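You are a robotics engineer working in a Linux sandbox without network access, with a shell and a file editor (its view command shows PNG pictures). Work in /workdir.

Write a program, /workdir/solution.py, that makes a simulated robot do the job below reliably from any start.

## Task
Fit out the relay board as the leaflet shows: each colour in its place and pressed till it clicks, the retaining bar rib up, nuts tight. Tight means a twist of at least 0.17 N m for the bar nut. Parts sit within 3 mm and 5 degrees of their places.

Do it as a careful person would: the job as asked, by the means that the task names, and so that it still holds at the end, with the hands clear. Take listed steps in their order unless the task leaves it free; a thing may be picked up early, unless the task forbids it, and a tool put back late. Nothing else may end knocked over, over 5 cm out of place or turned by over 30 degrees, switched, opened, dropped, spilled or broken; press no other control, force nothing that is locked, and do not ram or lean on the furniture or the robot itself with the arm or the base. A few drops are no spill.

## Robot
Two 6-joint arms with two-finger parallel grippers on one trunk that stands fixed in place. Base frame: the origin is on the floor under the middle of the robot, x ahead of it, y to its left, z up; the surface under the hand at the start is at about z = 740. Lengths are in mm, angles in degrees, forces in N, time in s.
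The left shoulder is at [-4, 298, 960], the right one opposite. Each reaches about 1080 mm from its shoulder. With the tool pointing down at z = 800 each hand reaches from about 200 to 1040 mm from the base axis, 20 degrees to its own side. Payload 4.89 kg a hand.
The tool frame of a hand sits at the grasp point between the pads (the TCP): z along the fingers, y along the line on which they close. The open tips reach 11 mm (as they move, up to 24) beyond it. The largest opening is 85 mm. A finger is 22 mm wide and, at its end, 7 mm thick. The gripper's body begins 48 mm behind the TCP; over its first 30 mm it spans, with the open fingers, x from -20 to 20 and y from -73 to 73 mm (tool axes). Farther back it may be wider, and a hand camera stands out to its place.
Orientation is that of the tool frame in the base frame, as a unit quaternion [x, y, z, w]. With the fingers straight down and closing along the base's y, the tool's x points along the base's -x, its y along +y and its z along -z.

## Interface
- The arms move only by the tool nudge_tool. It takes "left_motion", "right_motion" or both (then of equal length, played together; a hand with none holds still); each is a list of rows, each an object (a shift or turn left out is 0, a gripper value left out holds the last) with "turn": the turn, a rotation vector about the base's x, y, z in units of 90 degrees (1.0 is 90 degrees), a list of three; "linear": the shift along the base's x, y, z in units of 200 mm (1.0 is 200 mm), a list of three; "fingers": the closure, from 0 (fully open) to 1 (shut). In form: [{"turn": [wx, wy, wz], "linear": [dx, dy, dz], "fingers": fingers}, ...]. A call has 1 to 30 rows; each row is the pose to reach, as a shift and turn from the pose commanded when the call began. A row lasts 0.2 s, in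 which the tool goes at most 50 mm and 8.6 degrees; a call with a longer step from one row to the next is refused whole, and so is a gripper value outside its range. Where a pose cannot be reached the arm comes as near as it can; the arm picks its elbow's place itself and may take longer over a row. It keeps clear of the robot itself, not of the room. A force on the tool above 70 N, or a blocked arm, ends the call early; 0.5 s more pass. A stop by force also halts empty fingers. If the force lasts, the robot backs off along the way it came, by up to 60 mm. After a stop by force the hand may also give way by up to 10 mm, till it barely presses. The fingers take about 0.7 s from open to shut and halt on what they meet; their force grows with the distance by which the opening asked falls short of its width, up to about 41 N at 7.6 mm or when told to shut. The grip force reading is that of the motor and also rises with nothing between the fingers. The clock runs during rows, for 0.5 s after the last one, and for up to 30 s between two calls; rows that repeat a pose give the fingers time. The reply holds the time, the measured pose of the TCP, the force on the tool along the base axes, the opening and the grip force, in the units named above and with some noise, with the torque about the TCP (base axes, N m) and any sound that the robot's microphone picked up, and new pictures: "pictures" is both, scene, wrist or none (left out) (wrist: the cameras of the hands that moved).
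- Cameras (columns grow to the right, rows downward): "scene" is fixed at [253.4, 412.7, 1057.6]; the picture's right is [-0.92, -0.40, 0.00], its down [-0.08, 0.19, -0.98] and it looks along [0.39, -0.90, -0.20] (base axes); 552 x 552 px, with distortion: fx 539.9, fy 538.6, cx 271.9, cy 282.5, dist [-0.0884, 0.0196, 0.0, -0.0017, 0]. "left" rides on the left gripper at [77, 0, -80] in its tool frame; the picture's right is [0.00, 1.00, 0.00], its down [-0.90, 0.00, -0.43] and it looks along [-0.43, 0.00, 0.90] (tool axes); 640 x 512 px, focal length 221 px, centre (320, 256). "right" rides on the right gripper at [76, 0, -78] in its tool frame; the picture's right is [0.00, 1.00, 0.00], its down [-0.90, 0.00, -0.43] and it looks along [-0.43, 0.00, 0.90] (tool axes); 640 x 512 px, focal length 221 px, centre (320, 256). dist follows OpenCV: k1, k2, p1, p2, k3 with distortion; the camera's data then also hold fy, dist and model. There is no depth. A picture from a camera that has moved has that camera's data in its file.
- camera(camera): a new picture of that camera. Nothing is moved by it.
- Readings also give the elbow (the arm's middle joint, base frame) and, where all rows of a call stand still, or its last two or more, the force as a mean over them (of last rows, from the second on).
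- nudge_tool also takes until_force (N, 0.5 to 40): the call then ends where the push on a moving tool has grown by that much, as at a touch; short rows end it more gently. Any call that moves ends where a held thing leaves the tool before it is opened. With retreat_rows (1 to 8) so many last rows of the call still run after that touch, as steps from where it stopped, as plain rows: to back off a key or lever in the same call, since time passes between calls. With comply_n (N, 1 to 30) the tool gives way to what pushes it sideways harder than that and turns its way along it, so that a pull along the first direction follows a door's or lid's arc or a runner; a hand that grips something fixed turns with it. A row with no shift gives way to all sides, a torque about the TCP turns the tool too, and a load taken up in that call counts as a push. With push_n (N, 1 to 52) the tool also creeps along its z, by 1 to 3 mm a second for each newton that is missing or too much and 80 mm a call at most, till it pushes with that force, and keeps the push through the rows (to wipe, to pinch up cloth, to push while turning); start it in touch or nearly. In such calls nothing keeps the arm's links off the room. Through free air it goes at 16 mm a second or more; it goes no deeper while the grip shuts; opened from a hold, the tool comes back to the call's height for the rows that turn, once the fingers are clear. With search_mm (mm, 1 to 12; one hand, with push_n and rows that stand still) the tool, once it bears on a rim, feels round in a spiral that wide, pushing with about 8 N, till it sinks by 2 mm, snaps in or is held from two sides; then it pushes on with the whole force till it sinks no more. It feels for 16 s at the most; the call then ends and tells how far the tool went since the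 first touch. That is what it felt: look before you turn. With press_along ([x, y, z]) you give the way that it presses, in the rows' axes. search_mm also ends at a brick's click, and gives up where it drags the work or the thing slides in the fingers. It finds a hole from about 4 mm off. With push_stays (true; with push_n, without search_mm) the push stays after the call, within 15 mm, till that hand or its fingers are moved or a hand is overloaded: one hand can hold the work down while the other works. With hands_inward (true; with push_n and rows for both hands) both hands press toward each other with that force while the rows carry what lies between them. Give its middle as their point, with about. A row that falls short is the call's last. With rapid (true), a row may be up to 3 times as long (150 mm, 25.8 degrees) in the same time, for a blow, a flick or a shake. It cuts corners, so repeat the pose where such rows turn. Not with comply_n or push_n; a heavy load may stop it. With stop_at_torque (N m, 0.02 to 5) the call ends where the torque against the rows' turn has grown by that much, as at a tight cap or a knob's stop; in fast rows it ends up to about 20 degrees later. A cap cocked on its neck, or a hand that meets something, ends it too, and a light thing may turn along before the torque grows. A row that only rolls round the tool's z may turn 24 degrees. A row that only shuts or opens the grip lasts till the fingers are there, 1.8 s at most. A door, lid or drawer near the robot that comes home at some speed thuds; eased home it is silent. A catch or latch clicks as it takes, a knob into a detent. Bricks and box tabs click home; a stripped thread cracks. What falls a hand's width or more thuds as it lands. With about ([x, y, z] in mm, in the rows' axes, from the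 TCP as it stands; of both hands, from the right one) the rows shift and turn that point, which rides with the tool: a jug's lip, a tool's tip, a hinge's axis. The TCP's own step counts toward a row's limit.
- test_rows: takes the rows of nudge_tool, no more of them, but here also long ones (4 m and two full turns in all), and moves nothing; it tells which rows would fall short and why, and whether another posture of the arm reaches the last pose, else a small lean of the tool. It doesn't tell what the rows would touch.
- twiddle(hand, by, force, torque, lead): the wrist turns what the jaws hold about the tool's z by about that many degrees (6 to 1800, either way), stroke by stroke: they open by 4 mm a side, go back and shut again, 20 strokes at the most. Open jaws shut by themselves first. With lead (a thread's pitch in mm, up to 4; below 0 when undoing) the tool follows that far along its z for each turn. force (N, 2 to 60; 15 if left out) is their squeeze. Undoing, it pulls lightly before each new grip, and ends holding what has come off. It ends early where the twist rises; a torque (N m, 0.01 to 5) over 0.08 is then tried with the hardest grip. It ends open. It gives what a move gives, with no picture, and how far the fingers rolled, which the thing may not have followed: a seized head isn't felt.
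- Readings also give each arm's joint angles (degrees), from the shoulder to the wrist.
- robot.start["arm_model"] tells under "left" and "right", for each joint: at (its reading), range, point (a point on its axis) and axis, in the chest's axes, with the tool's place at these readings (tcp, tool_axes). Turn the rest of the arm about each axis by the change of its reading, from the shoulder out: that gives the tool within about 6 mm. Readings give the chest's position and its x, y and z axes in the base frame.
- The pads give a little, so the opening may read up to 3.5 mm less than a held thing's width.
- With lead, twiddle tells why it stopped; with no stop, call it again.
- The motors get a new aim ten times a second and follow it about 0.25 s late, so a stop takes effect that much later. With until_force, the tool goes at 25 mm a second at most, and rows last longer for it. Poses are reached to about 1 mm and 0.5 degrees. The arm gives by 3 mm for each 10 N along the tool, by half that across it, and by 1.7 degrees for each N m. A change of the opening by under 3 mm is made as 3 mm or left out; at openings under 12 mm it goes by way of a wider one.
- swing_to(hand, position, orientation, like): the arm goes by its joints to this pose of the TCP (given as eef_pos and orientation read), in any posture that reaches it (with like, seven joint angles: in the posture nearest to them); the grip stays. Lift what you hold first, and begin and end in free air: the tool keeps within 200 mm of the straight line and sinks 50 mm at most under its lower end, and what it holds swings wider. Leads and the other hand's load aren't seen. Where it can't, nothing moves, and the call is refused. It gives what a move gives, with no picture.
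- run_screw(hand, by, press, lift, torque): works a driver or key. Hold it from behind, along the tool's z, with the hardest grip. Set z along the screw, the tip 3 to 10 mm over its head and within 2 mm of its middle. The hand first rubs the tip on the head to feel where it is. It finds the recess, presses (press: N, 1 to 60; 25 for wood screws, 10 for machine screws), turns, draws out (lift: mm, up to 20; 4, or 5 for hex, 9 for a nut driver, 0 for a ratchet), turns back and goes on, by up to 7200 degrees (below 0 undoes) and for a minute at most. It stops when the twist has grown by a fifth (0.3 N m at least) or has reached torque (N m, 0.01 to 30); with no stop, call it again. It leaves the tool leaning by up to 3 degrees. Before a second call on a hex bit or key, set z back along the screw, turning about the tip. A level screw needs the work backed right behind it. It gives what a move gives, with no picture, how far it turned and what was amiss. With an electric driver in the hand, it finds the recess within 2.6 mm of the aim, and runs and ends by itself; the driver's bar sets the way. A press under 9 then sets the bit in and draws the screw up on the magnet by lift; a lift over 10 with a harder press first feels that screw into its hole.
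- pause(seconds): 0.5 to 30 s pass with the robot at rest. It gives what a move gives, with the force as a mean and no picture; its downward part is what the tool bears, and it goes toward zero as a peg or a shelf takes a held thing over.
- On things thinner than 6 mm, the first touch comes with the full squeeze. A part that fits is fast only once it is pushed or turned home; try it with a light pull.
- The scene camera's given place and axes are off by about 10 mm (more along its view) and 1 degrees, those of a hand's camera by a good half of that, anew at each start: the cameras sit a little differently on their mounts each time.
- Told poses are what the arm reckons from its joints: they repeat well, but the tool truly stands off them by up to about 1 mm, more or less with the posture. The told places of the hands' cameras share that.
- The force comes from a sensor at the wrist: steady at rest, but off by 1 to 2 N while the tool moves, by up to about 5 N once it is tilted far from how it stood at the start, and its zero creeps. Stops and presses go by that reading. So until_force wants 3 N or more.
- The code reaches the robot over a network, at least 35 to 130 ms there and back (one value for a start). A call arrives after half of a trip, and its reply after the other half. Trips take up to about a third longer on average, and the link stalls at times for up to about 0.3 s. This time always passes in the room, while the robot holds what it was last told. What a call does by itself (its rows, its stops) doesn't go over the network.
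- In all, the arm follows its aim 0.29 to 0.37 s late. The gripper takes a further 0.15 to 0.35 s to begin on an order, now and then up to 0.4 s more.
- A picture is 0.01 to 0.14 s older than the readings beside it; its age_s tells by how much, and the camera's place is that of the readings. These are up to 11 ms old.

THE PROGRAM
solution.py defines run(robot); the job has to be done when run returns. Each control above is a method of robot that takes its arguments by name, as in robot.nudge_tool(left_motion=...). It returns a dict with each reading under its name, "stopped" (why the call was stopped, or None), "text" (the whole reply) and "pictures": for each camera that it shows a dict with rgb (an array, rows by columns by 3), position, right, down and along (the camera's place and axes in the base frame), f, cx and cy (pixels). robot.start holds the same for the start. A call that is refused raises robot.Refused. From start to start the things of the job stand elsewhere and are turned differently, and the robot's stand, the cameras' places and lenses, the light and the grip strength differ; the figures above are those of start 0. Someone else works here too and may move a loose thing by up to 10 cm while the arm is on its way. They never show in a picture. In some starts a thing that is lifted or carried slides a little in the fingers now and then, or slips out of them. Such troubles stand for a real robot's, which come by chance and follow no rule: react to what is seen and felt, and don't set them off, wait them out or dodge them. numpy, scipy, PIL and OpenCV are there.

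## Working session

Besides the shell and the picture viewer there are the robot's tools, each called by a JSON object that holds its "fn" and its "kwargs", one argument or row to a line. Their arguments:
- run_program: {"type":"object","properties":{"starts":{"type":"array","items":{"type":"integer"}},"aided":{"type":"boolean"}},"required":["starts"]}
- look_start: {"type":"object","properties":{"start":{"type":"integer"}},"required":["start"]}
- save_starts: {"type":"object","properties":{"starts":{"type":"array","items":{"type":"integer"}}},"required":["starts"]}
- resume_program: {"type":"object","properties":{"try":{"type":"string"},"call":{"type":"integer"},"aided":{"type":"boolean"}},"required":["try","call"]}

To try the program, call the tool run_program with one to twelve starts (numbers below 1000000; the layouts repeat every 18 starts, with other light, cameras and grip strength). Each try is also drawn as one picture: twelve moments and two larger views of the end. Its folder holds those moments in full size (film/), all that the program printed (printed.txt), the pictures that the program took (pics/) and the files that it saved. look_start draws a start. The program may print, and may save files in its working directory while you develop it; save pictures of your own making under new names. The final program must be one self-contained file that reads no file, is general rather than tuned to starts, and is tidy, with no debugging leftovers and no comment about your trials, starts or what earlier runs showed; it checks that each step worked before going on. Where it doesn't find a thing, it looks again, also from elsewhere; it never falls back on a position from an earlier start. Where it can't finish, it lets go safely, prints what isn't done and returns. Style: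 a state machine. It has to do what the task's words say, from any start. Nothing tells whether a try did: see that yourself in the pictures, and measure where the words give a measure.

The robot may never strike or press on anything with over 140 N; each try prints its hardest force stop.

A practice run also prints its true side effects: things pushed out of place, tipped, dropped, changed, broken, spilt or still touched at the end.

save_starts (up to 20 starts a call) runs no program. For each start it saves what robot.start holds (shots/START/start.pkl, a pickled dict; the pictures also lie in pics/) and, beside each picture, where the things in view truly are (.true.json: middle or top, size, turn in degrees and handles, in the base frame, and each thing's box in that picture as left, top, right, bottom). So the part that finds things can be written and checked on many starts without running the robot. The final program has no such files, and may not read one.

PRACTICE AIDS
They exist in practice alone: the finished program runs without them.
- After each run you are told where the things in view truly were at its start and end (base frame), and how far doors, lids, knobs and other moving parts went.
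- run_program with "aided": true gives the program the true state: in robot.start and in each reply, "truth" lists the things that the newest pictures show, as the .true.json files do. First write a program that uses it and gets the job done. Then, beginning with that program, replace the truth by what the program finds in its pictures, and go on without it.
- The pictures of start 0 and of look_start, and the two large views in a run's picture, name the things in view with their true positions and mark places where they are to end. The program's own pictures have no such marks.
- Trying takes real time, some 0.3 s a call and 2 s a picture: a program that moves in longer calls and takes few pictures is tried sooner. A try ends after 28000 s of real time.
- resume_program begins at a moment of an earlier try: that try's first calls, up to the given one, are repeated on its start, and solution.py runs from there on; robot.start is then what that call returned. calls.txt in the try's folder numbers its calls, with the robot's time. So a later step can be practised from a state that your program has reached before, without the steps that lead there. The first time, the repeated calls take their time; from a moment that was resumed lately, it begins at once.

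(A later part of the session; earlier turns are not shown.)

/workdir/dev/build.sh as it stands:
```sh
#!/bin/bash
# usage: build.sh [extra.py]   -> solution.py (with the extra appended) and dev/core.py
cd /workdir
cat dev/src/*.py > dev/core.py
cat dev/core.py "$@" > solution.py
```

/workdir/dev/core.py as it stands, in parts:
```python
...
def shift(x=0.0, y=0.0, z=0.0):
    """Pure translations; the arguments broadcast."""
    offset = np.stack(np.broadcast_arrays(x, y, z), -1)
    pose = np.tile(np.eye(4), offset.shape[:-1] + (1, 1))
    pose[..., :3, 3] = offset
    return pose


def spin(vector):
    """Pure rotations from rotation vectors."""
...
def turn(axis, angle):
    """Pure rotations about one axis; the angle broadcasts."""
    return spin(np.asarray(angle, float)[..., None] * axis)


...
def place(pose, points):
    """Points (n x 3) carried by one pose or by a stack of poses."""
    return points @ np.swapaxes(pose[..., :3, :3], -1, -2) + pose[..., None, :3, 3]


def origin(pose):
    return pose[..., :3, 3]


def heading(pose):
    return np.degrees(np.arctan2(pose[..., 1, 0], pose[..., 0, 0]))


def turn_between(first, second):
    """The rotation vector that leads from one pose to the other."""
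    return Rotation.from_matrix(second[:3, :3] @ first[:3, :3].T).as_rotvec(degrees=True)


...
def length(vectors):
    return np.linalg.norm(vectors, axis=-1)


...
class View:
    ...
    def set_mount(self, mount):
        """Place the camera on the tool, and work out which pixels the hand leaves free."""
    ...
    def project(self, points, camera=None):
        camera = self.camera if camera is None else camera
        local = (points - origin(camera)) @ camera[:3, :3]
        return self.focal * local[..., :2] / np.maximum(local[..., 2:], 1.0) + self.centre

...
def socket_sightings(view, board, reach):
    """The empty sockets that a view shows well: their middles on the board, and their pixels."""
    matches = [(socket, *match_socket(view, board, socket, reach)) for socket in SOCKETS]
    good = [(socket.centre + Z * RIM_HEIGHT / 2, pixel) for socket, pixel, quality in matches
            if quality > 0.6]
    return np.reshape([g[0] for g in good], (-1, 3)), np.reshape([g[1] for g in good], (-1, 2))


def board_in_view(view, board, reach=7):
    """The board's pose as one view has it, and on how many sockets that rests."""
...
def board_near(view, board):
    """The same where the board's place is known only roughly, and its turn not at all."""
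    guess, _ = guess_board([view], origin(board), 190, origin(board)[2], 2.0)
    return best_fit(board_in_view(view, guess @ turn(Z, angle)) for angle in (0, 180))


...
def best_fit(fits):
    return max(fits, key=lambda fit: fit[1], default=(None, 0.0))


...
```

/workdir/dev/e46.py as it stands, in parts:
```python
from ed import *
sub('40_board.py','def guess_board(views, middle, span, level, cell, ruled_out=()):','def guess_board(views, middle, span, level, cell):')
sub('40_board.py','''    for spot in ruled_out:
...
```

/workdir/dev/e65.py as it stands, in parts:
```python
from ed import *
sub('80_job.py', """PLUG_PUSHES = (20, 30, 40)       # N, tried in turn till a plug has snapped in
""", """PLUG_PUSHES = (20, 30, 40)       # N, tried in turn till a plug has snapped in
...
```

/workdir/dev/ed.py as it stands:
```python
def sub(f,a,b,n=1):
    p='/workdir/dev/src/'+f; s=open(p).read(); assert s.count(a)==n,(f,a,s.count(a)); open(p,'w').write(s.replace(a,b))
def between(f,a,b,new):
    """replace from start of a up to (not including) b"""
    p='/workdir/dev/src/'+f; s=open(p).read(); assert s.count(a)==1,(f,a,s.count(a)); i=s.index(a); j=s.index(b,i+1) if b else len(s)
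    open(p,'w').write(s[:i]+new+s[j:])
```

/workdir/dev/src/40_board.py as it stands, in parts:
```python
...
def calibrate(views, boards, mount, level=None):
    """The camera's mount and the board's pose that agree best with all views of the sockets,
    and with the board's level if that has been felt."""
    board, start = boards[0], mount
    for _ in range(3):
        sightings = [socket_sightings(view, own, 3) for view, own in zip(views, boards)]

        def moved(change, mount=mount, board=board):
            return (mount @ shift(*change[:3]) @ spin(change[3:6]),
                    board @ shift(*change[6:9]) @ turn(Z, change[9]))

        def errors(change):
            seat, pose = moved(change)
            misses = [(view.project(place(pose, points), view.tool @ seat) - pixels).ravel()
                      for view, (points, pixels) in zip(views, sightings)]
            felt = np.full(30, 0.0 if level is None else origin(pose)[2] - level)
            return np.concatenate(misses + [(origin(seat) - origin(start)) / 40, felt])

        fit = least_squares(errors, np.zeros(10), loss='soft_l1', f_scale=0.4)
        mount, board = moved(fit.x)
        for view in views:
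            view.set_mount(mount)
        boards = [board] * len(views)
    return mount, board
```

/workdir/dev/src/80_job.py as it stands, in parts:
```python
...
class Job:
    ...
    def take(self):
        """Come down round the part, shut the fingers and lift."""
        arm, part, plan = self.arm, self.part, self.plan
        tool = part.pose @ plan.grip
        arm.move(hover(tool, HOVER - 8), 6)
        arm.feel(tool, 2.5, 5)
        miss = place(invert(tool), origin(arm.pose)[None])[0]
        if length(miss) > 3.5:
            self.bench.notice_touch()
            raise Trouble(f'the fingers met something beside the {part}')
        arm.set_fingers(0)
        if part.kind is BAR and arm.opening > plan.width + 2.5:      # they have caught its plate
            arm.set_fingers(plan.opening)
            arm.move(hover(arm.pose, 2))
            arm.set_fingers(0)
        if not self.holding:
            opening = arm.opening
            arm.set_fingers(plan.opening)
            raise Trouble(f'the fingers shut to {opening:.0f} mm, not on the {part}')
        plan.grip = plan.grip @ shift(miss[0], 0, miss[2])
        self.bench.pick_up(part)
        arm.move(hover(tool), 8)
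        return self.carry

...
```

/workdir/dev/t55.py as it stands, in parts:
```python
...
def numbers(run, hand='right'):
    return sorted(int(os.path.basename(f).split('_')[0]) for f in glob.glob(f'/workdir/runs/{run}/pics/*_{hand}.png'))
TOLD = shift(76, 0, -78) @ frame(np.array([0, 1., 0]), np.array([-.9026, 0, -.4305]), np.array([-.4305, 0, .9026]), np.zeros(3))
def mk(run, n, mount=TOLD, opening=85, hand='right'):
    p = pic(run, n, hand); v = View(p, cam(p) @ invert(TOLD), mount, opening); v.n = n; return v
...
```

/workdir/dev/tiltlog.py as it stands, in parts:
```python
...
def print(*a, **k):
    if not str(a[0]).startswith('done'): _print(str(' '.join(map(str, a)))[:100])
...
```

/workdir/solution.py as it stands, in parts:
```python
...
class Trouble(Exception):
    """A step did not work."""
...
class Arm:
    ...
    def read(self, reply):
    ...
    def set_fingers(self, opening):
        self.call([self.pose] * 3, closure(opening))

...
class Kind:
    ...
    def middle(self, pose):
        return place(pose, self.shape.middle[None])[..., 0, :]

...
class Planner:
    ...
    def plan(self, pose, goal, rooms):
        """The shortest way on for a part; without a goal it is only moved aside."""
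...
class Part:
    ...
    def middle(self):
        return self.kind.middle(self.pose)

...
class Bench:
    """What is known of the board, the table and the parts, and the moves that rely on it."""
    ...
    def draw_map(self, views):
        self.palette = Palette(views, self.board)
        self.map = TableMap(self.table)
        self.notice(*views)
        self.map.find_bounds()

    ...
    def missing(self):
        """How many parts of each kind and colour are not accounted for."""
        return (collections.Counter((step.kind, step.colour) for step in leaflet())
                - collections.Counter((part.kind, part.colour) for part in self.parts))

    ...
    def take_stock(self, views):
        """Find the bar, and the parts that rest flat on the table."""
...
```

View /tmp/m.png

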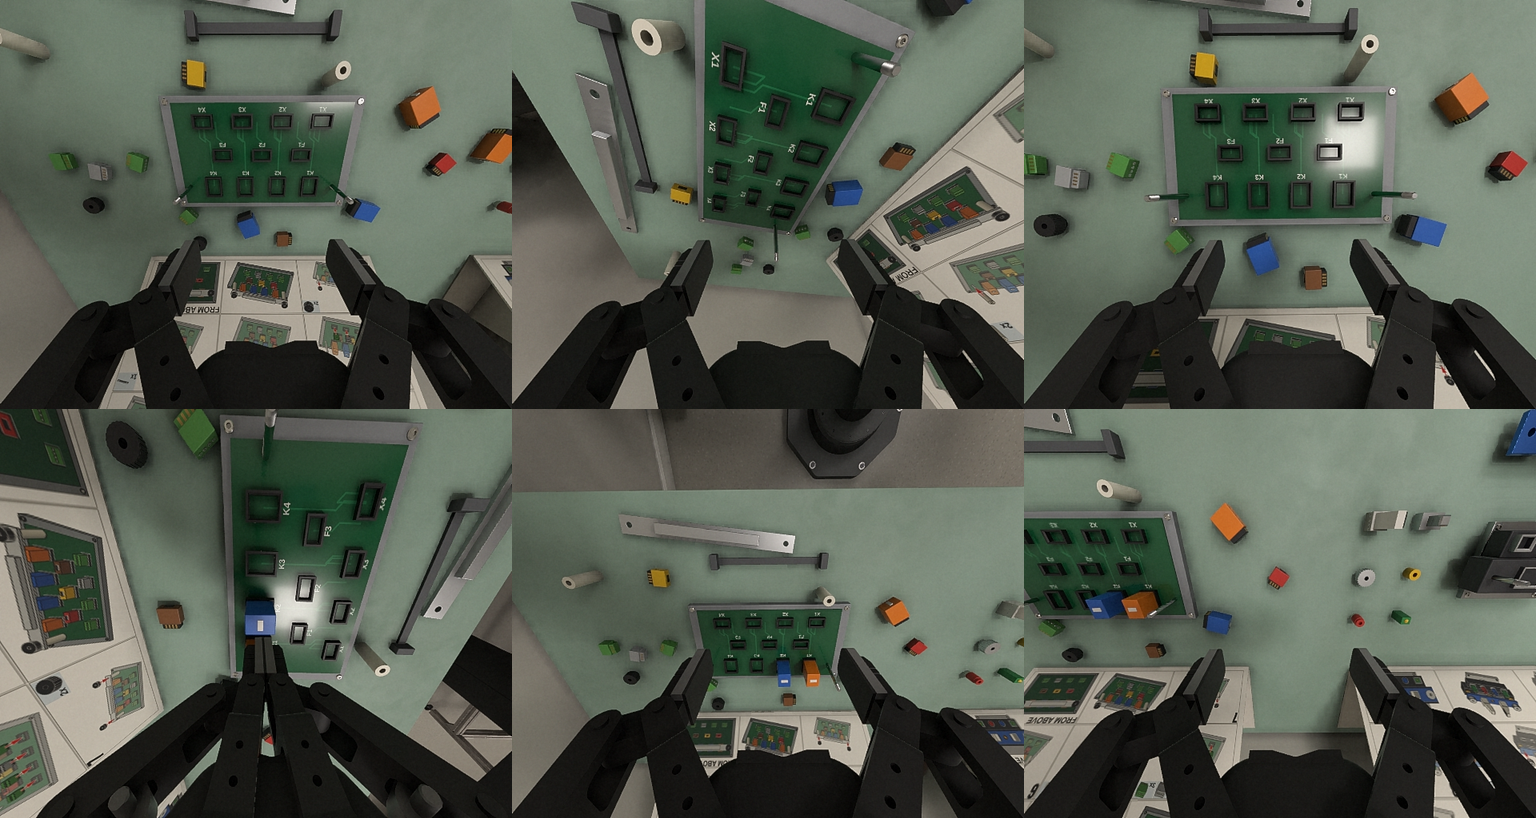

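```bash
cd /workdir; cat > dev/t57.py <<'EOF'
from t55 import *
import core
def calibrate2(views, boards, mount, level=None, reaches=(3, 3, 3)):
    board, start = boards[0], mount
    for reach in reaches:
        sightings = [socket_sightings(view, own, reach) for view, own in zip(views, boards)]
        def moved(change, mount=mount, board=board):
            return (mount @ shift(*change[:3]) @ spin(change[3:6]), board @ shift(*change[6:9]) @ turn(Z, change[9]))
        def errors(change):
            seat, pose = moved(change)
            misses = [(view.project(place(pose, points), view.tool @ seat) - pixels).ravel() for view, (points, pixels) in zip(views, sightings)]
            felt = np.full(30, 0.0 if level is None else origin(pose)[2] - level)
            return np.concatenate(misses + [(origin(seat) - origin(start)) / 40, felt])
        fit = least_squares(errors, np.zeros(10), loss='soft_l1', f_scale=0.4)
        mount, board = moved(fit.x)
        for view in views: view.set_mount(mount)
        boards = [board] * len(views)
    return mount, board, sum(len(s[0]) for s in sightings[7:])
def err(b): return (heading(b) + 22.5) % 45 - 22.5
NEW = (10, 5, 3, 3)
for run in sys.argv[1:]:
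    hand = max(('left', 'right'), key=lambda h: len(numbers(run, h)))
    other = [n for n in numbers(run, 'left' if hand == 'right' else 'right') if n > 0]
    ns = [n for n in numbers(run, hand) if n > 0][len(other):][:15]
    V = [mk(run, n, hand=hand) for n in ns]
    c = V[0].camera; g = origin(c) + c[:3, 2] * (origin(c)[2] - 754) / -c[2, 2]
    b, s = board_near(V[0], shift(*g))
    if s < 5: print(run, 'skip'); continue
    vs, bs = [V[0]], [b]
    for v in V[1:7]:
        bb, s = best_fit([board_near(v, b), board_in_view(v, b, 24)])
        if s >= 4 and length(turn_between(bb, b)) < 5: vs.append(v); bs.append(bb)
    out = []
    for reaches in ((3, 3, 3), NEW):
        for v in V: v.set_mount(TOLD)
        m, b1, _ = calibrate2(vs, bs, TOLD, None, reaches)
        al = vs + V[7:]
        for v in al: v.set_mount(m)
        m2, b2, n = calibrate2(al, [b1] * len(al), m, 754.4, reaches)
        txt = f'{err(b1):5.2f}>{err(b2):5.2f} n{n:2d} {origin(b2)[:2].round(1)}'
        for d in (-2.5, 2.5):      # the direction that the first views leave open
            mm = turn(Z, -d + err(b1)) @ m; bb = b1 @ turn(Z, d - err(b1))
            for v in al: v.set_mount(mm)
            txt += f' {err(calibrate2(al, [bb] * len(al), mm, 754.4, reaches)[1]):5.2f}'
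        out.append(txt)
    print(run, ' | '.join(out), flush=True)
EOF
nproc; (cd runs; ls -d 051_* 050_* 045_* 044_* 043_*) | timeout 400 xargs -P 4 -n 3 dev/py dev/t57.py 2>&1 | sort
```

```text
2
043_start360  0.60>-0.05 n54 [ 679.5 -359.9] -0.05 -0.04 |  0.60>-0.05 n54 [ 679.5 -359.9] -0.05 -0.05
043_start361  1.05> 0.02 n57 [ 631.2 -360.6]  0.01  0.02 |  0.74> 0.02 n57 [ 631.1 -360.6]  0.01  0.01
043_start362  0.89>-0.01 n55 [805.3 296.8]  0.01  0.00 |  0.99>-0.01 n55 [805.3 296.8] -0.01 -0.01
043_start363  0.91> 0.06 n53 [ 629.9 -309.3]  0.05  0.06 |  0.94> 0.06 n53 [ 629.9 -309.3]  0.06  0.06
043_start364  0.92>-0.09 n57 [ 629.2 -311.3] -0.09 -0.09 |  0.91>-0.09 n57 [ 629.2 -311.3] -0.09 -0.09
043_start365  0.81> 0.02 n51 [ 830.7 -311.5]  0.02  0.02 |  0.80> 0.02 n51 [ 830.7 -311.5]  0.02  0.02
043_start366  0.72>-0.04 n59 [ 679.9 -310.6] -0.03 -0.03 |  0.62>-0.04 n59 [ 679.9 -310.6] -0.04 -0.05
043_start367  0.60>-0.02 n57 [ 729.3 -311.4] -0.01  0.01 |  0.60>-0.02 n57 [ 729.3 -311.4] -0.02 -0.02
043_start368 -0.08>-0.07 n57 [ 629.9 -310.7] -0.07 -0.06 | -0.00>-0.07 n57 [ 629.9 -310.7] -0.07 -0.07
044_start369  0.75>-0.00 n55 [ 630.3 -310.7] -0.00  0.01 |  0.74> 0.01 n55 [ 630.3 -310.7]  0.01  0.01
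044_start370  0.61>-0.00 n57 [ 731.  -360.6]  0.01  0.01 |  0.61>-0.00 n57 [ 731.  -360.6]  0.00  0.01
044_start371  1.06>-0.07 n55 [ 629.9 -310.7] -0.07 -0.07 |  1.05>-0.08 n55 [ 629.9 -310.7] -0.08 -0.07
044_start372  0.59>-0.02 n54 [ 629.5 -310.2] -0.01 -0.02 |  0.61>-0.03 n54 [ 629.5 -310.2] -0.02 -0.02
044_start373  1.12> 0.05 n57 [ 730.  -309.9]  0.04  0.05 |  1.09> 0.05 n57 [ 730.  -309.9]  0.05  0.05
044_start374  0.52> 0.05 n59 [ 630.6 -359.6]  0.06  0.05 |  0.52> 0.05 n59 [ 630.6 -359.6]  0.05  0.05
044_start375 -0.54>-0.13 n51 [ 630.4 -360.7] -0.14 -0.11 | -0.47>-0.13 n51 [ 630.3 -360.7] -0.13 -0.13
044_start376  0.65>-0.05 n52 [ 629.6 -310.8] -0.03 -0.03 |  0.43>-0.05 n52 [ 629.6 -310.8] -0.05 -0.05
045_start377  0.14>-0.02 n54 [ 679.8 -311.7] -0.01 -0.02 |  0.21>-0.02 n54 [ 679.8 -311.7] -0.01 -0.02
045_start378  0.02> 0.01 n58 [ 681.4 -359.9] -0.00  0.01 |  0.02> 0.01 n58 [ 681.4 -359.9]  0.01  0.01
045_start379 -0.02>-0.12 n56 [ 630.1 -361.7] -0.14 -0.11 | -0.12>-0.11 n56 [ 630.1 -361.6] -0.11 -0.12
045_start380  0.37>-0.06 n51 [806.8 295.7] -0.06 -0.06 |  0.37>-0.06 n51 [806.8 295.7] -0.06 -0.06
045_start381  0.70> 0.04 n53 [ 630.6 -311.4]  0.04  0.05 |  0.72> 0.05 n53 [ 630.6 -311.3]  0.04  0.04
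045_start382  0.77>-0.10 n56 [ 630.3 -311.3] -0.12 -0.10 |  0.77>-0.10 n56 [ 630.3 -311.4] -0.10 -0.12
045_start383  0.31> 0.04 n49 [ 829.6 -310.9]  0.04  0.04 |  0.20> 0.04 n49 [ 829.6 -310.9]  0.03  0.04
045_start384  0.57> 0.01 n57 [ 679.6 -310.6]  0.01  0.02 |  0.56> 0.01 n57 [ 679.6 -310.6]  0.01  0.01
050_start380  1.00>-0.04 n50 [806.7 295.7] -0.05 -0.03 |  1.05>-0.04 n50 [806.7 295.7] -0.04 -0.04
050_start385  0.12>-0.01 n46 [ 730.5 -310.3] -0.02 -0.02 |  0.02>-0.02 n46 [ 730.5 -310.3] -0.02 -0.02
050_start386  0.26>-0.02 n56 [ 630.3 -310. ] -0.01 -0.01 |  0.21>-0.02 n56 [ 630.3 -310. ] -0.02 -0.02
050_start387  0.68>-0.05 n55 [ 630.  -310.6] -0.03 -0.04 |  0.61>-0.05 n55 [ 630.  -310.6] -0.06 -0.05
050_start388  0.47>-0.01 n57 [ 729.  -360.5] -0.01 -0.02 |  0.46>-0.01 n57 [ 729.  -360.5] -0.02 -0.02
050_start389  0.11>-0.06 n55 [ 630.5 -309.9] -0.05 -0.05 |  0.09>-0.05 n55 [ 630.5 -309.9] -0.05 -0.05
050_start390  0.69> 0.02 n59 [ 629.5 -310.2]  0.02  0.04 |  0.67> 0.02 n59 [ 629.5 -310.2]  0.02  0.02
050_start391  0.89>-0.03 n58 [ 730.1 -311.5] -0.02 -0.03 |  0.91>-0.02 n58 [ 730.1 -311.5] -0.03 -0.03
051_start392  0.74>-0.05 n55 [ 630.1 -361.9] -0.05 -0.05 |  0.74>-0.05 n55 [ 630.1 -361.9] -0.05 -0.05
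051_start393  0.04>-0.14 n50 [ 630.2 -361.1] -0.11 -0.17 | -0.07>-0.13 n50 [ 630.2 -361.1] -0.13 -0.13
051_start394  0.53>-0.00 n56 [ 629.9 -310.5]  0.00  0.04 |  0.55> 0.00 n56 [ 629.9 -310.5]  0.00  0.00
051_start395  0.39> 0.07 n59 [ 680.9 -310.3]  0.08  0.08 |  0.39> 0.07 n59 [ 680.9 -310.3]  0.07  0.07
051_start396  0.31>-0.08 n54 [ 680.6 -361.8] -0.08 -0.08 |  0.31>-0.08 n54 [ 680.6 -361.8] -0.08 -0.08
051_start397  1.08>-0.12 n53 [ 630.2 -361.3] -0.13 -0.14 |  1.05>-0.12 n53 [ 630.2 -361.3] -0.12 -0.12
051_start398  0.06> 0.04 n50 [805.3 299.1]  0.04  0.04 |  0.07> 0.04 n50 [805.3 299.1]  0.04  0.04
051_start399  1.50> 1.49 n 0 [ 630.1 -311.4] -0.02 -0.02 |  1.48>-0.02 n57 [ 630.  -311.3] -0.02 -0.02
```

```bash
cd /workdir; cat > dev/e66.py <<'EOF'
from ed import *
sub('40_board.py', """    for _ in range(3):
        sightings = [socket_sightings(view, own, 3) for view, own in zip(views, boards)]
""", """    for reach in (10, 5, 3, 3):          # pixels by which a socket may lie off its forecast
        sightings = [socket_sightings(view, own, reach) for view, own in zip(views, boards)]
""")
sub('80_job.py', """            arm.set_fingers(plan.opening)
            raise Trouble(f'the fingers shut to""", """            arm.set_fingers(plan.opening)
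            if opening > plan.width + 5:
                self.ruled_out.append(part.middle)
            raise Trouble(f'the fingers shut to""")
EOF
cd dev && python3 e66.py && cd .. && dev/build.sh && diff bak/solution_16.py solution.py
cat > dev/t58.py <<'EOF'
from t55 import *
import types
run = '051_start399'
for tag in ('new', 'old'):
    b = shift(633, -307, 754); vs, bs = [], []
    for n in (2, 4, 5, 7, 9, 10, 12):
        v = mk(run, n); bb, s = best_fit([board_near(v, b), board_in_view(v, b, 24)])
        if n == 2: b = bb
        vs.append(v); bs.append(bb)
    m, b = calibrate(vs, bs, TOLD)
    vs += [mk(run, n, m) for n in (13, 15, 16, 18, 19, 21, 22, 24)]
    if tag == 'new': m, b = calibrate(vs, [b] * len(vs), m, 754.4)
    bench = Bench(None, b); bench.draw_map(vs); bench.take_stock(vs)
    print(tag, f'{heading(b):.2f}', 'missing', [(k.name, c, n) for (k, c), n in bench.missing().items()], 'clutter', bench.clutter.any(), flush=True)
    if tag == 'new':
        for p in bench.parts: print('  ', p, p.middle.round(1))
EOF
timeout 200 dev/py dev/t58.py
```

```text
577,578c577,578
<     for _ in range(3):
<         sightings = [socket_sightings(view, own, 3) for view, own in zip(views, boards)]
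---
>     for reach in (10, 5, 3, 3):          # pixels by which a socket may lie off its forecast
>         sightings = [socket_sightings(view, own, reach) for view, own in zip(views, boards)]
2204a2205,2206
>             if opening > plan.width + 5:
>                 self.ruled_out.append(part.middle)
new -0.02 missing [] clutter True
   metal bar [ 448.3 -393.1  747.4]
   orange relay [ 568.5 -104.5  750.9]
   orange relay [614.1  21.4 750.9]
   blue relay [ 714.3 -144.9  750.9]
   blue relay [ 741.4 -333.   750.9]
   red fuse [641.5 -42.3 746.9]
   yellow fuse [ 528.9 -395.   746.9]
   brown fuse [ 775.  -268.3  746.9]
   green terminal [ 635.1 -494.8  748.4]
   green terminal [ 726.4 -434.2  748.4]
   green terminal [ 633.8 -600.4  748.4]
   grey terminal [ 649.4 -553.2  748.4]
   white pillar [ 533.8 -227.3  763. ]
   white pillar [ 503.8 -576.2  763. ]
   black nut [ 704.4 -583.7  748.5]
   black nut [ 781.4 -422.5  748.5]
old 1.48 missing [('relay', 'orange', 1), ('pillar', 'white', 1)] clutter False
```

```bash
cd /workdir; dev/build.sh; cp solution.py bak/solution_17.py; cp -r dev/src bak/src_17; md5sum solution.py; python3 -c "import ast;ast.parse(open('solution.py').read())"; pgrep -af "t57|t58" | head
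```

```text
4c179305e784af751c4fa0481ddc30c1  solution.py
```

{"fn": "run_program", "kwargs": {
  "starts": [399,400,401,402,403,404,405,406]
}}

```text
start 399: the program ran to its end; ended at 1943 s after 522 calls; force stops 0; side effects: none; picture: runs/052_start399/film.png
truly, at the start (base frame, mm): retaining bar middle [448.0, -393.0, 747.0], turned 83.0 degrees; pillar middle [534.0, -227.0, 762.0], turned 150.0 degrees; pillar middle [504.0, -575.0, 762.0], turned 132.0 degrees; orange relay middle [569.0, -104.0, 750.0], turned 39.0 degrees; blue relay middle [742.0, -332.0, 750.0], turned -159.0 degrees; blue relay middle [715.0, -144.0, 750.0], turned -106.0 degrees; orange relay middle [614.0, 22.0, 750.0], turned 165.0 degrees; red fuse plug middle [642.0, -42.0, 746.0], turned -125.0 degrees; yellow fuse plug middle [529.0, -395.0, 746.0], turned 172.0 degrees; brown fuse plug middle [776.0, -267.0, 746.0], turned 2.0 degrees; green terminal block middle [635.0, -494.0, 748.0], turned 156.0 degrees; green terminal block middle [634.0, -600.0, 748.0], turned 0.0 degrees; grey terminal block middle [650.0, -553.0, 748.0], turned -13.0 degrees; green terminal block middle [727.0, -434.0, 748.0], turned -141.0 degrees; bar nut middle [705.0, -583.0, 748.0], turned -79.0 degrees; bar nut middle [783.0, -422.0, 748.0], turned 171.0 degrees
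truly, at the end (base frame, mm): retaining bar middle [672.0, -311.0, 806.0], turned 90.0 degrees; pillar middle [672.0, -202.0, 776.0], turned -134.0 degrees; pillar middle [672.0, -418.0, 776.0], turned 177.0 degrees; orange relay middle [672.0, -238.0, 774.0], turned -90.0 degrees; blue relay middle [672.0, -334.0, 774.0], turned 90.0 degrees; blue relay middle [672.0, -286.0, 774.0], turned 90.0 degrees; orange relay middle [672.0, -382.0, 774.0], turned -90.0 degrees; red fuse plug middle [625.0, -255.0, 767.0], turned -90.0 degrees; yellow fuse plug middle [625.0, -310.0, 767.0], turned -90.0 degrees; brown fuse plug middle [625.0, -365.0, 767.0], turned -90.0 degrees; green terminal block middle [582.0, -232.0, 766.0], turned -91.0 degrees; green terminal block middle [582.0, -284.0, 766.0], turned 90.0 degrees; grey terminal block middle [582.0, -336.0, 766.0], turned -90.0 degrees; green terminal block middle [582.0, -388.0, 766.0], turned -90.0 degrees; bar nut middle [672.0, -418.0, 812.0], turned -113.0 degrees; bar nut middle [672.0, -202.0, 812.0], turned 169.0 degrees
done: orange relay in K1
done: blue relay in K2
done: blue relay in K3
done: orange relay in K4
done: red fuse in F1
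done: yellow fuse in F2
done: brown fuse in F3
done: green terminal in X1
carry: a move was stopped: stopped in row 21 (right hand): the held thing left the tool; the commanded pose is now the measured one
done: green terminal in X2
done: grey terminal in X3
done: green terminal in X4
done: white pillar on the left stud
done: white pillar on the right stud
done: metal bar on the pillars
done: black nut on the left stud
done: black nut on the right stud

start 400: the program ran to its end; ended at 1656 s after 456 calls; force stops 0; side effects: none; picture: runs/052_start400/film.png
truly, at the start (base frame, mm): retaining bar middle [485.0, -310.0, 761.0], turned -90.0 degrees; pillar middle [431.0, -321.0, 762.0], turned -95.0 degrees; pillar middle [529.0, -494.0, 762.0], turned -88.0 degrees; orange relay middle [527.0, -394.0, 750.0], turned -168.0 degrees; blue relay middle [761.0, -174.0, 750.0], turned -92.0 degrees; blue relay middle [747.0, -107.0, 750.0], turned 19.0 degrees; orange relay middle [490.0, -83.0, 750.0], turned 43.0 degrees; red fuse plug middle [428.0, -510.0, 746.0], turned 106.0 degrees; yellow fuse plug middle [502.0, 9.0, 746.0], turned -14.0 degrees; brown fuse plug middle [512.0, -144.0, 746.0], turned -131.0 degrees; green terminal block middle [414.0, -281.0, 748.0], turned 18.0 degrees; green terminal block middle [696.0, -563.0, 748.0], turned -120.0 degrees; grey terminal block middle [775.0, -337.0, 748.0], turned 70.0 degrees; green terminal block middle [572.0, -640.0, 748.0], turned -109.0 degrees; bar nut middle [574.0, -536.0, 748.0], turned -94.0 degrees; bar nut middle [620.0, -625.0, 748.0], turned 35.0 degrees
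truly, at the end (base frame, mm): retaining bar middle [672.0, -311.0, 806.0], turned -90.0 degrees; pillar middle [673.0, -202.0, 776.0], turned -5.0 degrees; pillar middle [672.0, -419.0, 776.0], turned -65.0 degrees; orange relay middle [672.0, -382.0, 774.0], turned -90.0 degrees; blue relay middle [672.0, -286.0, 774.0], turned -90.0 degrees; blue relay middle [672.0, -334.0, 774.0], turned -90.0 degrees; orange relay middle [672.0, -238.0, 774.0], turned -90.0 degrees; red fuse plug middle [625.0, -255.0, 767.0], turned -90.0 degrees; yellow fuse plug middle [625.0, -310.0, 767.0], turned -90.0 degrees; brown fuse plug middle [625.0, -365.0, 767.0], turned -90.0 degrees; green terminal block middle [582.0, -232.0, 766.0], turned -90.0 degrees; green terminal block middle [582.0, -284.0, 766.0], turned -90.0 degrees; grey terminal block middle [582.0, -336.0, 766.0], turned -89.0 degrees; green terminal block middle [582.0, -388.0, 766.0], turned -90.0 degrees; bar nut middle [672.0, -202.0, 812.0], turned -8.0 degrees; bar nut middle [672.0, -418.0, 812.0], turned 20.0 degrees
done: orange relay in K1
done: blue relay in K2
done: blue relay in K3
done: orange relay in K4
done: red fuse in F1
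done: yellow fuse in F2
done: brown fuse in F3
done: green terminal in X1
done: green terminal in X2
done: grey terminal in X3
done: green terminal in X4
done: white pillar on the left stud
done: white pillar on the right stud
done: metal bar on the pillars
done: black nut on the left stud
done: black nut on the right stud

start 401: the program ran to its end; ended at 2203 s after 572 calls; force stops 0; side effects: none; picture: runs/052_start401/film.png
truly, at the start (base frame, mm): retaining bar middle [700.0, -293.0, 756.0], turned 100.0 degrees; pillar middle [690.0, -501.0, 762.0], turned -36.0 degrees; pillar middle [882.0, -521.0, 762.0], turned -169.0 degrees; orange relay middle [733.0, -133.0, 750.0], turned 46.0 degrees; blue relay middle [629.0, -203.0, 750.0], turned 118.0 degrees; blue relay middle [1030.0, -28.0, 750.0], turned -104.0 degrees; orange relay middle [785.0, -32.0, 750.0], turned 40.0 degrees; red fuse plug middle [874.0, -97.0, 746.0], turned -107.0 degrees; yellow fuse plug middle [654.0, -78.0, 746.0], turned -90.0 degrees; brown fuse plug middle [830.0, -159.0, 746.0], turned -19.0 degrees; green terminal block middle [750.0, -597.0, 748.0], turned 91.0 degrees; green terminal block middle [778.0, -665.0, 748.0], turned 61.0 degrees; grey terminal block middle [929.0, -574.0, 748.0], turned -21.0 degrees; green terminal block middle [921.0, -380.0, 748.0], turned -2.0 degrees; bar nut middle [674.0, -445.0, 748.0], turned 70.0 degrees; bar nut middle [703.0, -589.0, 748.0], turned -80.0 degrees
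truly, at the end (base frame, mm): retaining bar middle [872.0, -311.0, 806.0], turned 90.0 degrees; pillar middle [871.0, -418.0, 776.0], turned -6.0 degrees; pillar middle [872.0, -202.0, 776.0], turned -64.0 degrees; orange relay middle [872.0, -238.0, 774.0], turned -90.0 degrees; blue relay middle [872.0, -286.0, 774.0], turned -90.0 degrees; blue relay middle [872.0, -334.0, 774.0], turned 90.0 degrees; orange relay middle [872.0, -382.0, 774.0], turned -90.0 degrees; red fuse plug middle [825.0, -255.0, 767.0], turned -90.0 degrees; yellow fuse plug middle [825.0, -310.0, 767.0], turned -90.0 degrees; brown fuse plug middle [825.0, -365.0, 767.0], turned -90.0 degrees; green terminal block middle [782.0, -284.0, 766.0], turned -90.0 degrees; green terminal block middle [782.0, -388.0, 766.0], turned -90.0 degrees; grey terminal block middle [782.0, -336.0, 766.0], turned -90.0 degrees; green terminal block middle [782.0, -232.0, 766.0], turned 90.0 degrees; bar nut middle [872.0, -202.0, 812.0], turned 137.0 degrees; bar nut middle [872.0, -418.0, 812.0], turned -147.0 degrees
find_board: the board is not plain to see yet
done: orange relay in K1
done: blue relay in K2
done: blue relay in K3
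carry: a move was stopped: stopped in row 8 (right hand): the held thing left the tool; the commanded pose is now the measured one
done: orange relay in K4
done: red fuse in F1
done: yellow fuse in F2
done: brown fuse in F3
set_down: a move was stopped: stopped in row 4 (right hand): the held thing left the tool; the commanded pose is now the measured one
done: green terminal in X1
done: green terminal in X2
done: grey terminal in X3
done: green terminal in X4
done: white pillar on the left stud
done: white pillar on the right stud
done: metal bar on the pillars
done: black nut on the left stud
done: black nut on the right stud

start 402: the program ran to its end; ended at 1777 s after 486 calls; force stops 0; side effects: none; picture: runs/052_start402/film.png
truly, at the start (base frame, mm): retaining bar middle [513.0, -391.0, 753.0], turned -92.0 degrees; pillar middle [818.0, -235.0, 762.0], turned 48.0 degrees; pillar middle [727.0, -538.0, 762.0], turned 154.0 degrees; orange relay middle [504.0, -155.0, 750.0], turned -81.0 degrees; blue relay middle [786.0, -368.0, 750.0], turned -27.0 degrees; blue relay middle [551.0, -66.0, 750.0], turned 28.0 degrees; orange relay middle [745.0, -143.0, 750.0], turned -164.0 degrees; red fuse plug middle [659.0, -137.0, 746.0], turned 28.0 degrees; yellow fuse plug middle [742.0, -38.0, 746.0], turned 129.0 degrees; brown fuse plug middle [562.0, -136.0, 746.0], turned -54.0 degrees; green terminal block middle [790.0, -431.0, 748.0], turned -45.0 degrees; green terminal block middle [647.0, -612.0, 748.0], turned 170.0 degrees; grey terminal block middle [719.0, -579.0, 748.0], turned -84.0 degrees; green terminal block middle [580.0, -490.0, 748.0], turned 138.0 degrees; bar nut middle [821.0, -186.0, 748.0],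 turned -164.0 degrees; bar nut middle [583.0, -387.0, 748.0], turned -107.0 degrees
truly, at the end (base frame, mm): retaining bar middle [722.0, -309.0, 806.0], turned -90.0 degrees; pillar middle [722.0, -202.0, 776.0], turned 122.0 degrees; pillar middle [722.0, -418.0, 776.0], turned -176.0 degrees; orange relay middle [722.0, -382.0, 774.0], turned -90.0 degrees; blue relay middle [722.0, -286.0, 774.0], turned 90.0 degrees; blue relay middle [722.0, -334.0, 774.0], turned -90.0 degrees; orange relay middle [722.0, -238.0, 774.0], turned 90.0 degrees; red fuse plug middle [675.0, -255.0, 767.0], turned -89.0 degrees; yellow fuse plug middle [675.0, -310.0, 767.0], turned -90.0 degrees; brown fuse plug middle [675.0, -365.0, 767.0], turned -90.0 degrees; green terminal block middle [632.0, -232.0, 766.0], turned -90.0 degrees; green terminal block middle [632.0, -388.0, 766.0], turned -90.0 degrees; grey terminal block middle [632.0, -336.0, 766.0], turned -90.0 degrees; green terminal block middle [632.0, -284.0, 766.0], turned -90.0 degrees; bar nut middle [722.0, -202.0, 812.0], turned -115.0 degrees; bar nut middle [722.0, -418.0, 812.0], turned -157.0 degrees
done: orange relay in K1
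done: blue relay in K2
done: blue relay in K3
done: orange relay in K4
done: red fuse in F1
done: yellow fuse in F2
done: brown fuse in F3
done: green terminal in X1
take: the fingers shut to 0 mm, not on the green terminal
done: green terminal in X2
done: grey terminal in X3
done: green terminal in X4
done: white pillar on the left stud
done: white pillar on the right stud
done: metal bar on the pillars
done: black nut on the left stud
done: black nut on the right stud

start 403: the program ran to its end; ended at 1794 s after 499 calls; force stops 0; side effects: none; picture: runs/052_start403/film.png
truly, at the start (base frame, mm): retaining bar middle [554.0, -319.0, 755.0], turned 75.0 degrees; pillar middle [656.0, -487.0, 762.0], turned -71.0 degrees; pillar middle [782.0, -490.0, 762.0], turned 82.0 degrees; orange relay middle [844.0, -379.0, 750.0], turned -96.0 degrees; blue relay middle [857.0, -162.0, 750.0], turned -65.0 degrees; blue relay middle [681.0, -19.0, 750.0], turned 164.0 degrees; orange relay middle [616.0, -156.0, 750.0], turned 5.0 degrees; red fuse plug middle [568.0, -95.0, 746.0], turned 43.0 degrees; yellow fuse plug middle [805.0, -62.0, 746.0], turned 47.0 degrees; brown fuse plug middle [840.0, -241.0, 746.0], turned 134.0 degrees; green terminal block middle [724.0, -470.0, 748.0], turned -110.0 degrees; green terminal block middle [919.0, -593.0, 748.0], turned -48.0 degrees; grey terminal block middle [555.0, -478.0, 748.0], turned 172.0 degrees; green terminal block middle [826.0, -439.0, 748.0], turned 104.0 degrees; bar nut middle [821.0, -575.0, 748.0], turned -87.0 degrees; bar nut middle [756.0, -682.0, 748.0], turned -140.0 degrees
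truly, at the end (base frame, mm): retaining bar middle [771.0, -310.0, 806.0], turned 90.0 degrees; pillar middle [772.0, -418.0, 776.0], turned -40.0 degrees; pillar middle [772.0, -201.0, 776.0], turned 158.0 degrees; orange relay middle [772.0, -238.0, 774.0], turned 90.0 degrees; blue relay middle [772.0, -334.0, 774.0], turned -90.0 degrees; blue relay middle [772.0, -286.0, 774.0], turned -90.0 degrees; orange relay middle [772.0, -382.0, 774.0], turned -90.0 degrees; red fuse plug middle [725.0, -255.0, 767.0], turned -90.0 degrees; yellow fuse plug middle [725.0, -310.0, 767.0], turned -90.0 degrees; brown fuse plug middle [725.0, -365.0, 767.0], turned -90.0 degrees; green terminal block middle [682.0, -232.0, 766.0], turned -90.0 degrees; green terminal block middle [682.0, -388.0, 766.0], turned -91.0 degrees; grey terminal block middle [682.0, -336.0, 766.0], turned -90.0 degrees; green terminal block middle [682.0, -284.0, 766.0], turned -90.0 degrees; bar nut middle [772.0, -202.0, 812.0], turned -10.0 degrees; bar nut middle [772.0, -418.0, 812.0], turned -69.0 degrees
find_board: the board is not plain to see yet
done: orange relay in K1
done: blue relay in K2
done: blue relay in K3
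done: orange relay in K4
done: red fuse in F1
done: yellow fuse in F2
done: brown fuse in F3
done: green terminal in X1
done: green terminal in X2
done: grey terminal in X3
done: green terminal in X4
done: white pillar on the left stud
done: white pillar on the right stud
done: metal bar on the pillars
done: black nut on the left stud
done: black nut on the right stud

start 404: the program ran to its end; ended at 1964 s after 519 calls; force stops 0; side effects: none; picture: runs/052_start404/film.png
truly, at the start (base frame, mm): retaining bar middle [532.0, -88.0, 747.0], turned 84.0 degrees; pillar middle [649.0, -555.0, 762.0], turned -30.0 degrees; pillar middle [450.0, -593.0, 762.0], turned 36.0 degrees; orange relay middle [431.0, -198.0, 750.0], turned -174.0 degrees; blue relay middle [460.0, 0.0, 750.0], turned -73.0 degrees; blue relay middle [655.0, -102.0, 750.0], turned -9.0 degrees; orange relay middle [733.0, -325.0, 750.0], turned 38.0 degrees; red fuse plug middle [530.0, -267.0, 746.0], turned -145.0 degrees; yellow fuse plug middle [663.0, -158.0, 746.0], turned 176.0 degrees; brown fuse plug middle [443.0, -454.0, 746.0], turned 156.0 degrees; green terminal block middle [529.0, -521.0, 748.0], turned -152.0 degrees; green terminal block middle [539.0, -377.0, 748.0], turned 177.0 degrees; grey terminal block middle [665.0, -464.0, 748.0], turned 135.0 degrees; green terminal block middle [520.0, -422.0, 748.0], turned 9.0 degrees; bar nut middle [465.0, -248.0, 748.0], turned 78.0 degrees; bar nut middle [769.0, -248.0, 748.0], turned -50.0 degrees
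truly, at the end (base frame, mm): retaining bar middle [672.0, -310.0, 806.0], turned 90.0 degrees; pillar middle [672.0, -202.0, 776.0], turned -162.0 degrees; pillar middle [672.0, -418.0, 776.0], turned 71.0 degrees; orange relay middle [672.0, -238.0, 774.0], turned -90.0 degrees; blue relay middle [672.0, -334.0, 774.0], turned 90.0 degrees; blue relay middle [672.0, -286.0, 774.0], turned 90.0 degrees; orange relay middle [672.0, -382.0, 774.0], turned 90.0 degrees; red fuse plug middle [625.0, -255.0, 767.0], turned -90.0 degrees; yellow fuse plug middle [625.0, -310.0, 767.0], turned -90.0 degrees; brown fuse plug middle [625.0, -365.0, 767.0], turned -90.0 degrees; green terminal block middle [582.0, -388.0, 766.0], turned -90.0 degrees; green terminal block middle [582.0, -232.0, 766.0], turned -90.0 degrees; grey terminal block middle [582.0, -336.0, 766.0], turned -90.0 degrees; green terminal block middle [582.0, -284.0, 766.0], turned -90.0 degrees; bar nut middle [672.0, -418.0, 812.0], turned 3.0 degrees; bar nut middle [672.0, -202.0, 812.0], turned 7.0 degrees
done: orange relay in K1
done: blue relay in K2
done: blue relay in K3
done: orange relay in K4
carry: a move was stopped: stopped in row 9 (right hand): the held thing left the tool; the commanded pose is now the measured one
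done: red fuse in F1
done: yellow fuse in F2
done: brown fuse in F3
study: the green terminal is not where it seemed to be
done: green terminal in X1
done: green terminal in X2
done: grey terminal in X3
done: green terminal in X4
carry: a move was stopped: stopped in row 7 (right hand): the held thing left the tool; the commanded pose is now the measured one
done: white pillar on the left stud
done: white pillar on the right stud
done: metal bar on the pillars
done: black nut on the left stud
done: black nut on the right stud

start 405: the program ran to its end; ended at 1827 s after 487 calls; force stops 0; side effects: none; picture: runs/052_start405/film.png
truly, at the start (base frame, mm): retaining bar middle [598.0, -454.0, 753.0], turned -2.0 degrees; pillar middle [791.0, -601.0, 762.0], turned -160.0 degrees; pillar middle [763.0, -285.0, 762.0], turned 17.0 degrees; orange relay middle [855.0, -18.0, 750.0], turned 4.0 degrees; blue relay middle [670.0, -9.0, 750.0], turned 28.0 degrees; blue relay middle [703.0, -81.0, 750.0], turned 158.0 degrees; orange relay middle [528.0, -297.0, 750.0], turned -115.0 degrees; red fuse plug middle [575.0, -71.0, 746.0], turned -128.0 degrees; yellow fuse plug middle [576.0, 12.0, 746.0], turned 115.0 degrees; brown fuse plug middle [509.0, -8.0, 746.0], turned 72.0 degrees; green terminal block middle [638.0, -538.0, 748.0], turned -96.0 degrees; green terminal block middle [547.0, -687.0, 748.0], turned 70.0 degrees; grey terminal block middle [484.0, -116.0, 748.0], turned -36.0 degrees; green terminal block middle [474.0, -546.0, 748.0], turned -55.0 degrees; bar nut middle [747.0, -513.0, 748.0], turned 160.0 degrees; bar nut middle [757.0, -558.0, 748.0], turned 93.0 degrees
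truly, at the end (base frame, mm): retaining bar middle [671.0, -310.0, 806.0], turned 90.0 degrees; pillar middle [672.0, -418.0, 776.0], turned -146.0 degrees; pillar middle [672.0, -202.0, 776.0], turned 92.0 degrees; orange relay middle [672.0, -238.0, 774.0], turned -90.0 degrees; blue relay middle [672.0, -334.0, 774.0], turned -90.0 degrees; blue relay middle [672.0, -286.0, 774.0], turned -90.0 degrees; orange relay middle [672.0, -382.0, 774.0], turned 90.0 degrees; red fuse plug middle [625.0, -255.0, 767.0], turned -90.0 degrees; yellow fuse plug middle [625.0, -310.0, 767.0], turned 90.0 degrees; brown fuse plug middle [625.0, -365.0, 767.0], turned -90.0 degrees; green terminal block middle [582.0, -232.0, 766.0], turned -90.0 degrees; green terminal block middle [582.0, -388.0, 766.0], turned -90.0 degrees; grey terminal block middle [582.0, -336.0, 766.0], turned -91.0 degrees; green terminal block middle [582.0, -284.0, 766.0], turned -90.0 degrees; bar nut middle [672.0, -202.0, 812.0], turned -131.0 degrees; bar nut middle [672.0, -418.0, 812.0], turned 46.0 degrees
done: orange relay in K1
done: blue relay in K2
done: blue relay in K3
done: orange relay in K4
done: red fuse in F1
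done: yellow fuse in F2
done: brown fuse in F3
done: green terminal in X1
done: green terminal in X2
done: grey terminal in X3
done: green terminal in X4
done: white pillar on the left stud
done: white pillar on the right stud
done: metal bar on the pillars
done: black nut on the left stud
done: black nut on the right stud

start 406: the program ran to its end; ended at 1688 s after 453 calls; force stops 0; side effects: none; picture: runs/052_start406/film.png
truly, at the start (base frame, mm): retaining bar middle [585.0, -360.0, 761.0], turned -90.0 degrees; pillar middle [621.0, -249.0, 762.0], turned -108.0 degrees; pillar middle [757.0, -571.0, 762.0], turned -134.0 degrees; orange relay middle [905.0, -15.0, 750.0], turned -17.0 degrees; blue relay middle [662.0, -175.0, 750.0], turned 36.0 degrees; blue relay middle [776.0, -129.0, 750.0], turned -30.0 degrees; orange relay middle [833.0, -67.0, 750.0], turned -75.0 degrees; red fuse plug middle [852.0, -476.0, 746.0], turned -175.0 degrees; yellow fuse plug middle [550.0, -187.0, 746.0], turned 177.0 degrees; brown fuse plug middle [622.0, -115.0, 746.0], turned -56.0 degrees; green terminal block middle [613.0, -594.0, 748.0], turned -87.0 degrees; green terminal block middle [840.0, -575.0, 748.0], turned 69.0 degrees; grey terminal block middle [529.0, -397.0, 748.0], turned -76.0 degrees; green terminal block middle [539.0, -575.0, 748.0], turned 104.0 degrees; bar nut middle [894.0, -623.0, 748.0], turned -121.0 degrees; bar nut middle [605.0, -526.0, 748.0], turned -119.0 degrees
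truly, at the end (base frame, mm): retaining bar middle [772.0, -359.0, 806.0], turned -90.0 degrees; pillar middle [772.0, -252.0, 776.0], turned -33.0 degrees; pillar middle [772.0, -469.0, 776.0], turned -110.0 degrees; orange relay middle [772.0, -432.0, 774.0], turned -90.0 degrees; blue relay middle [772.0, -336.0, 774.0], turned 90.0 degrees; blue relay middle [772.0, -384.0, 774.0], turned -90.0 degrees; orange relay middle [772.0, -288.0, 774.0], turned -90.0 degrees; red fuse plug middle [725.0, -305.0, 767.0], turned -90.0 degrees; yellow fuse plug middle [725.0, -360.0, 767.0], turned -89.0 degrees; brown fuse plug middle [725.0, -415.0, 767.0], turned -91.0 degrees; green terminal block middle [682.0, -282.0, 766.0], turned -90.0 degrees; green terminal block middle [682.0, -438.0, 766.0], turned -90.0 degrees; grey terminal block middle [682.0, -386.0, 766.0], turned -90.0 degrees; green terminal block middle [682.0, -334.0, 766.0], turned -90.0 degrees; bar nut middle [772.0, -468.0, 812.0], turned -163.0 degrees; bar nut middle [772.0, -252.0, 812.0], turned -59.0 degrees
done: orange relay in K1
done: blue relay in K2
done: blue relay in K3
done: orange relay in K4
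done: red fuse in F1
done: yellow fuse in F2
done: brown fuse in F3
done: green terminal in X1
done: green terminal in X2
done: grey terminal in X3
done: green terminal in X4
done: white pillar on the left stud
done: white pillar on the right stud
done: metal bar on the pillars
done: black nut on the left stud
done: black nut on the right stud
```

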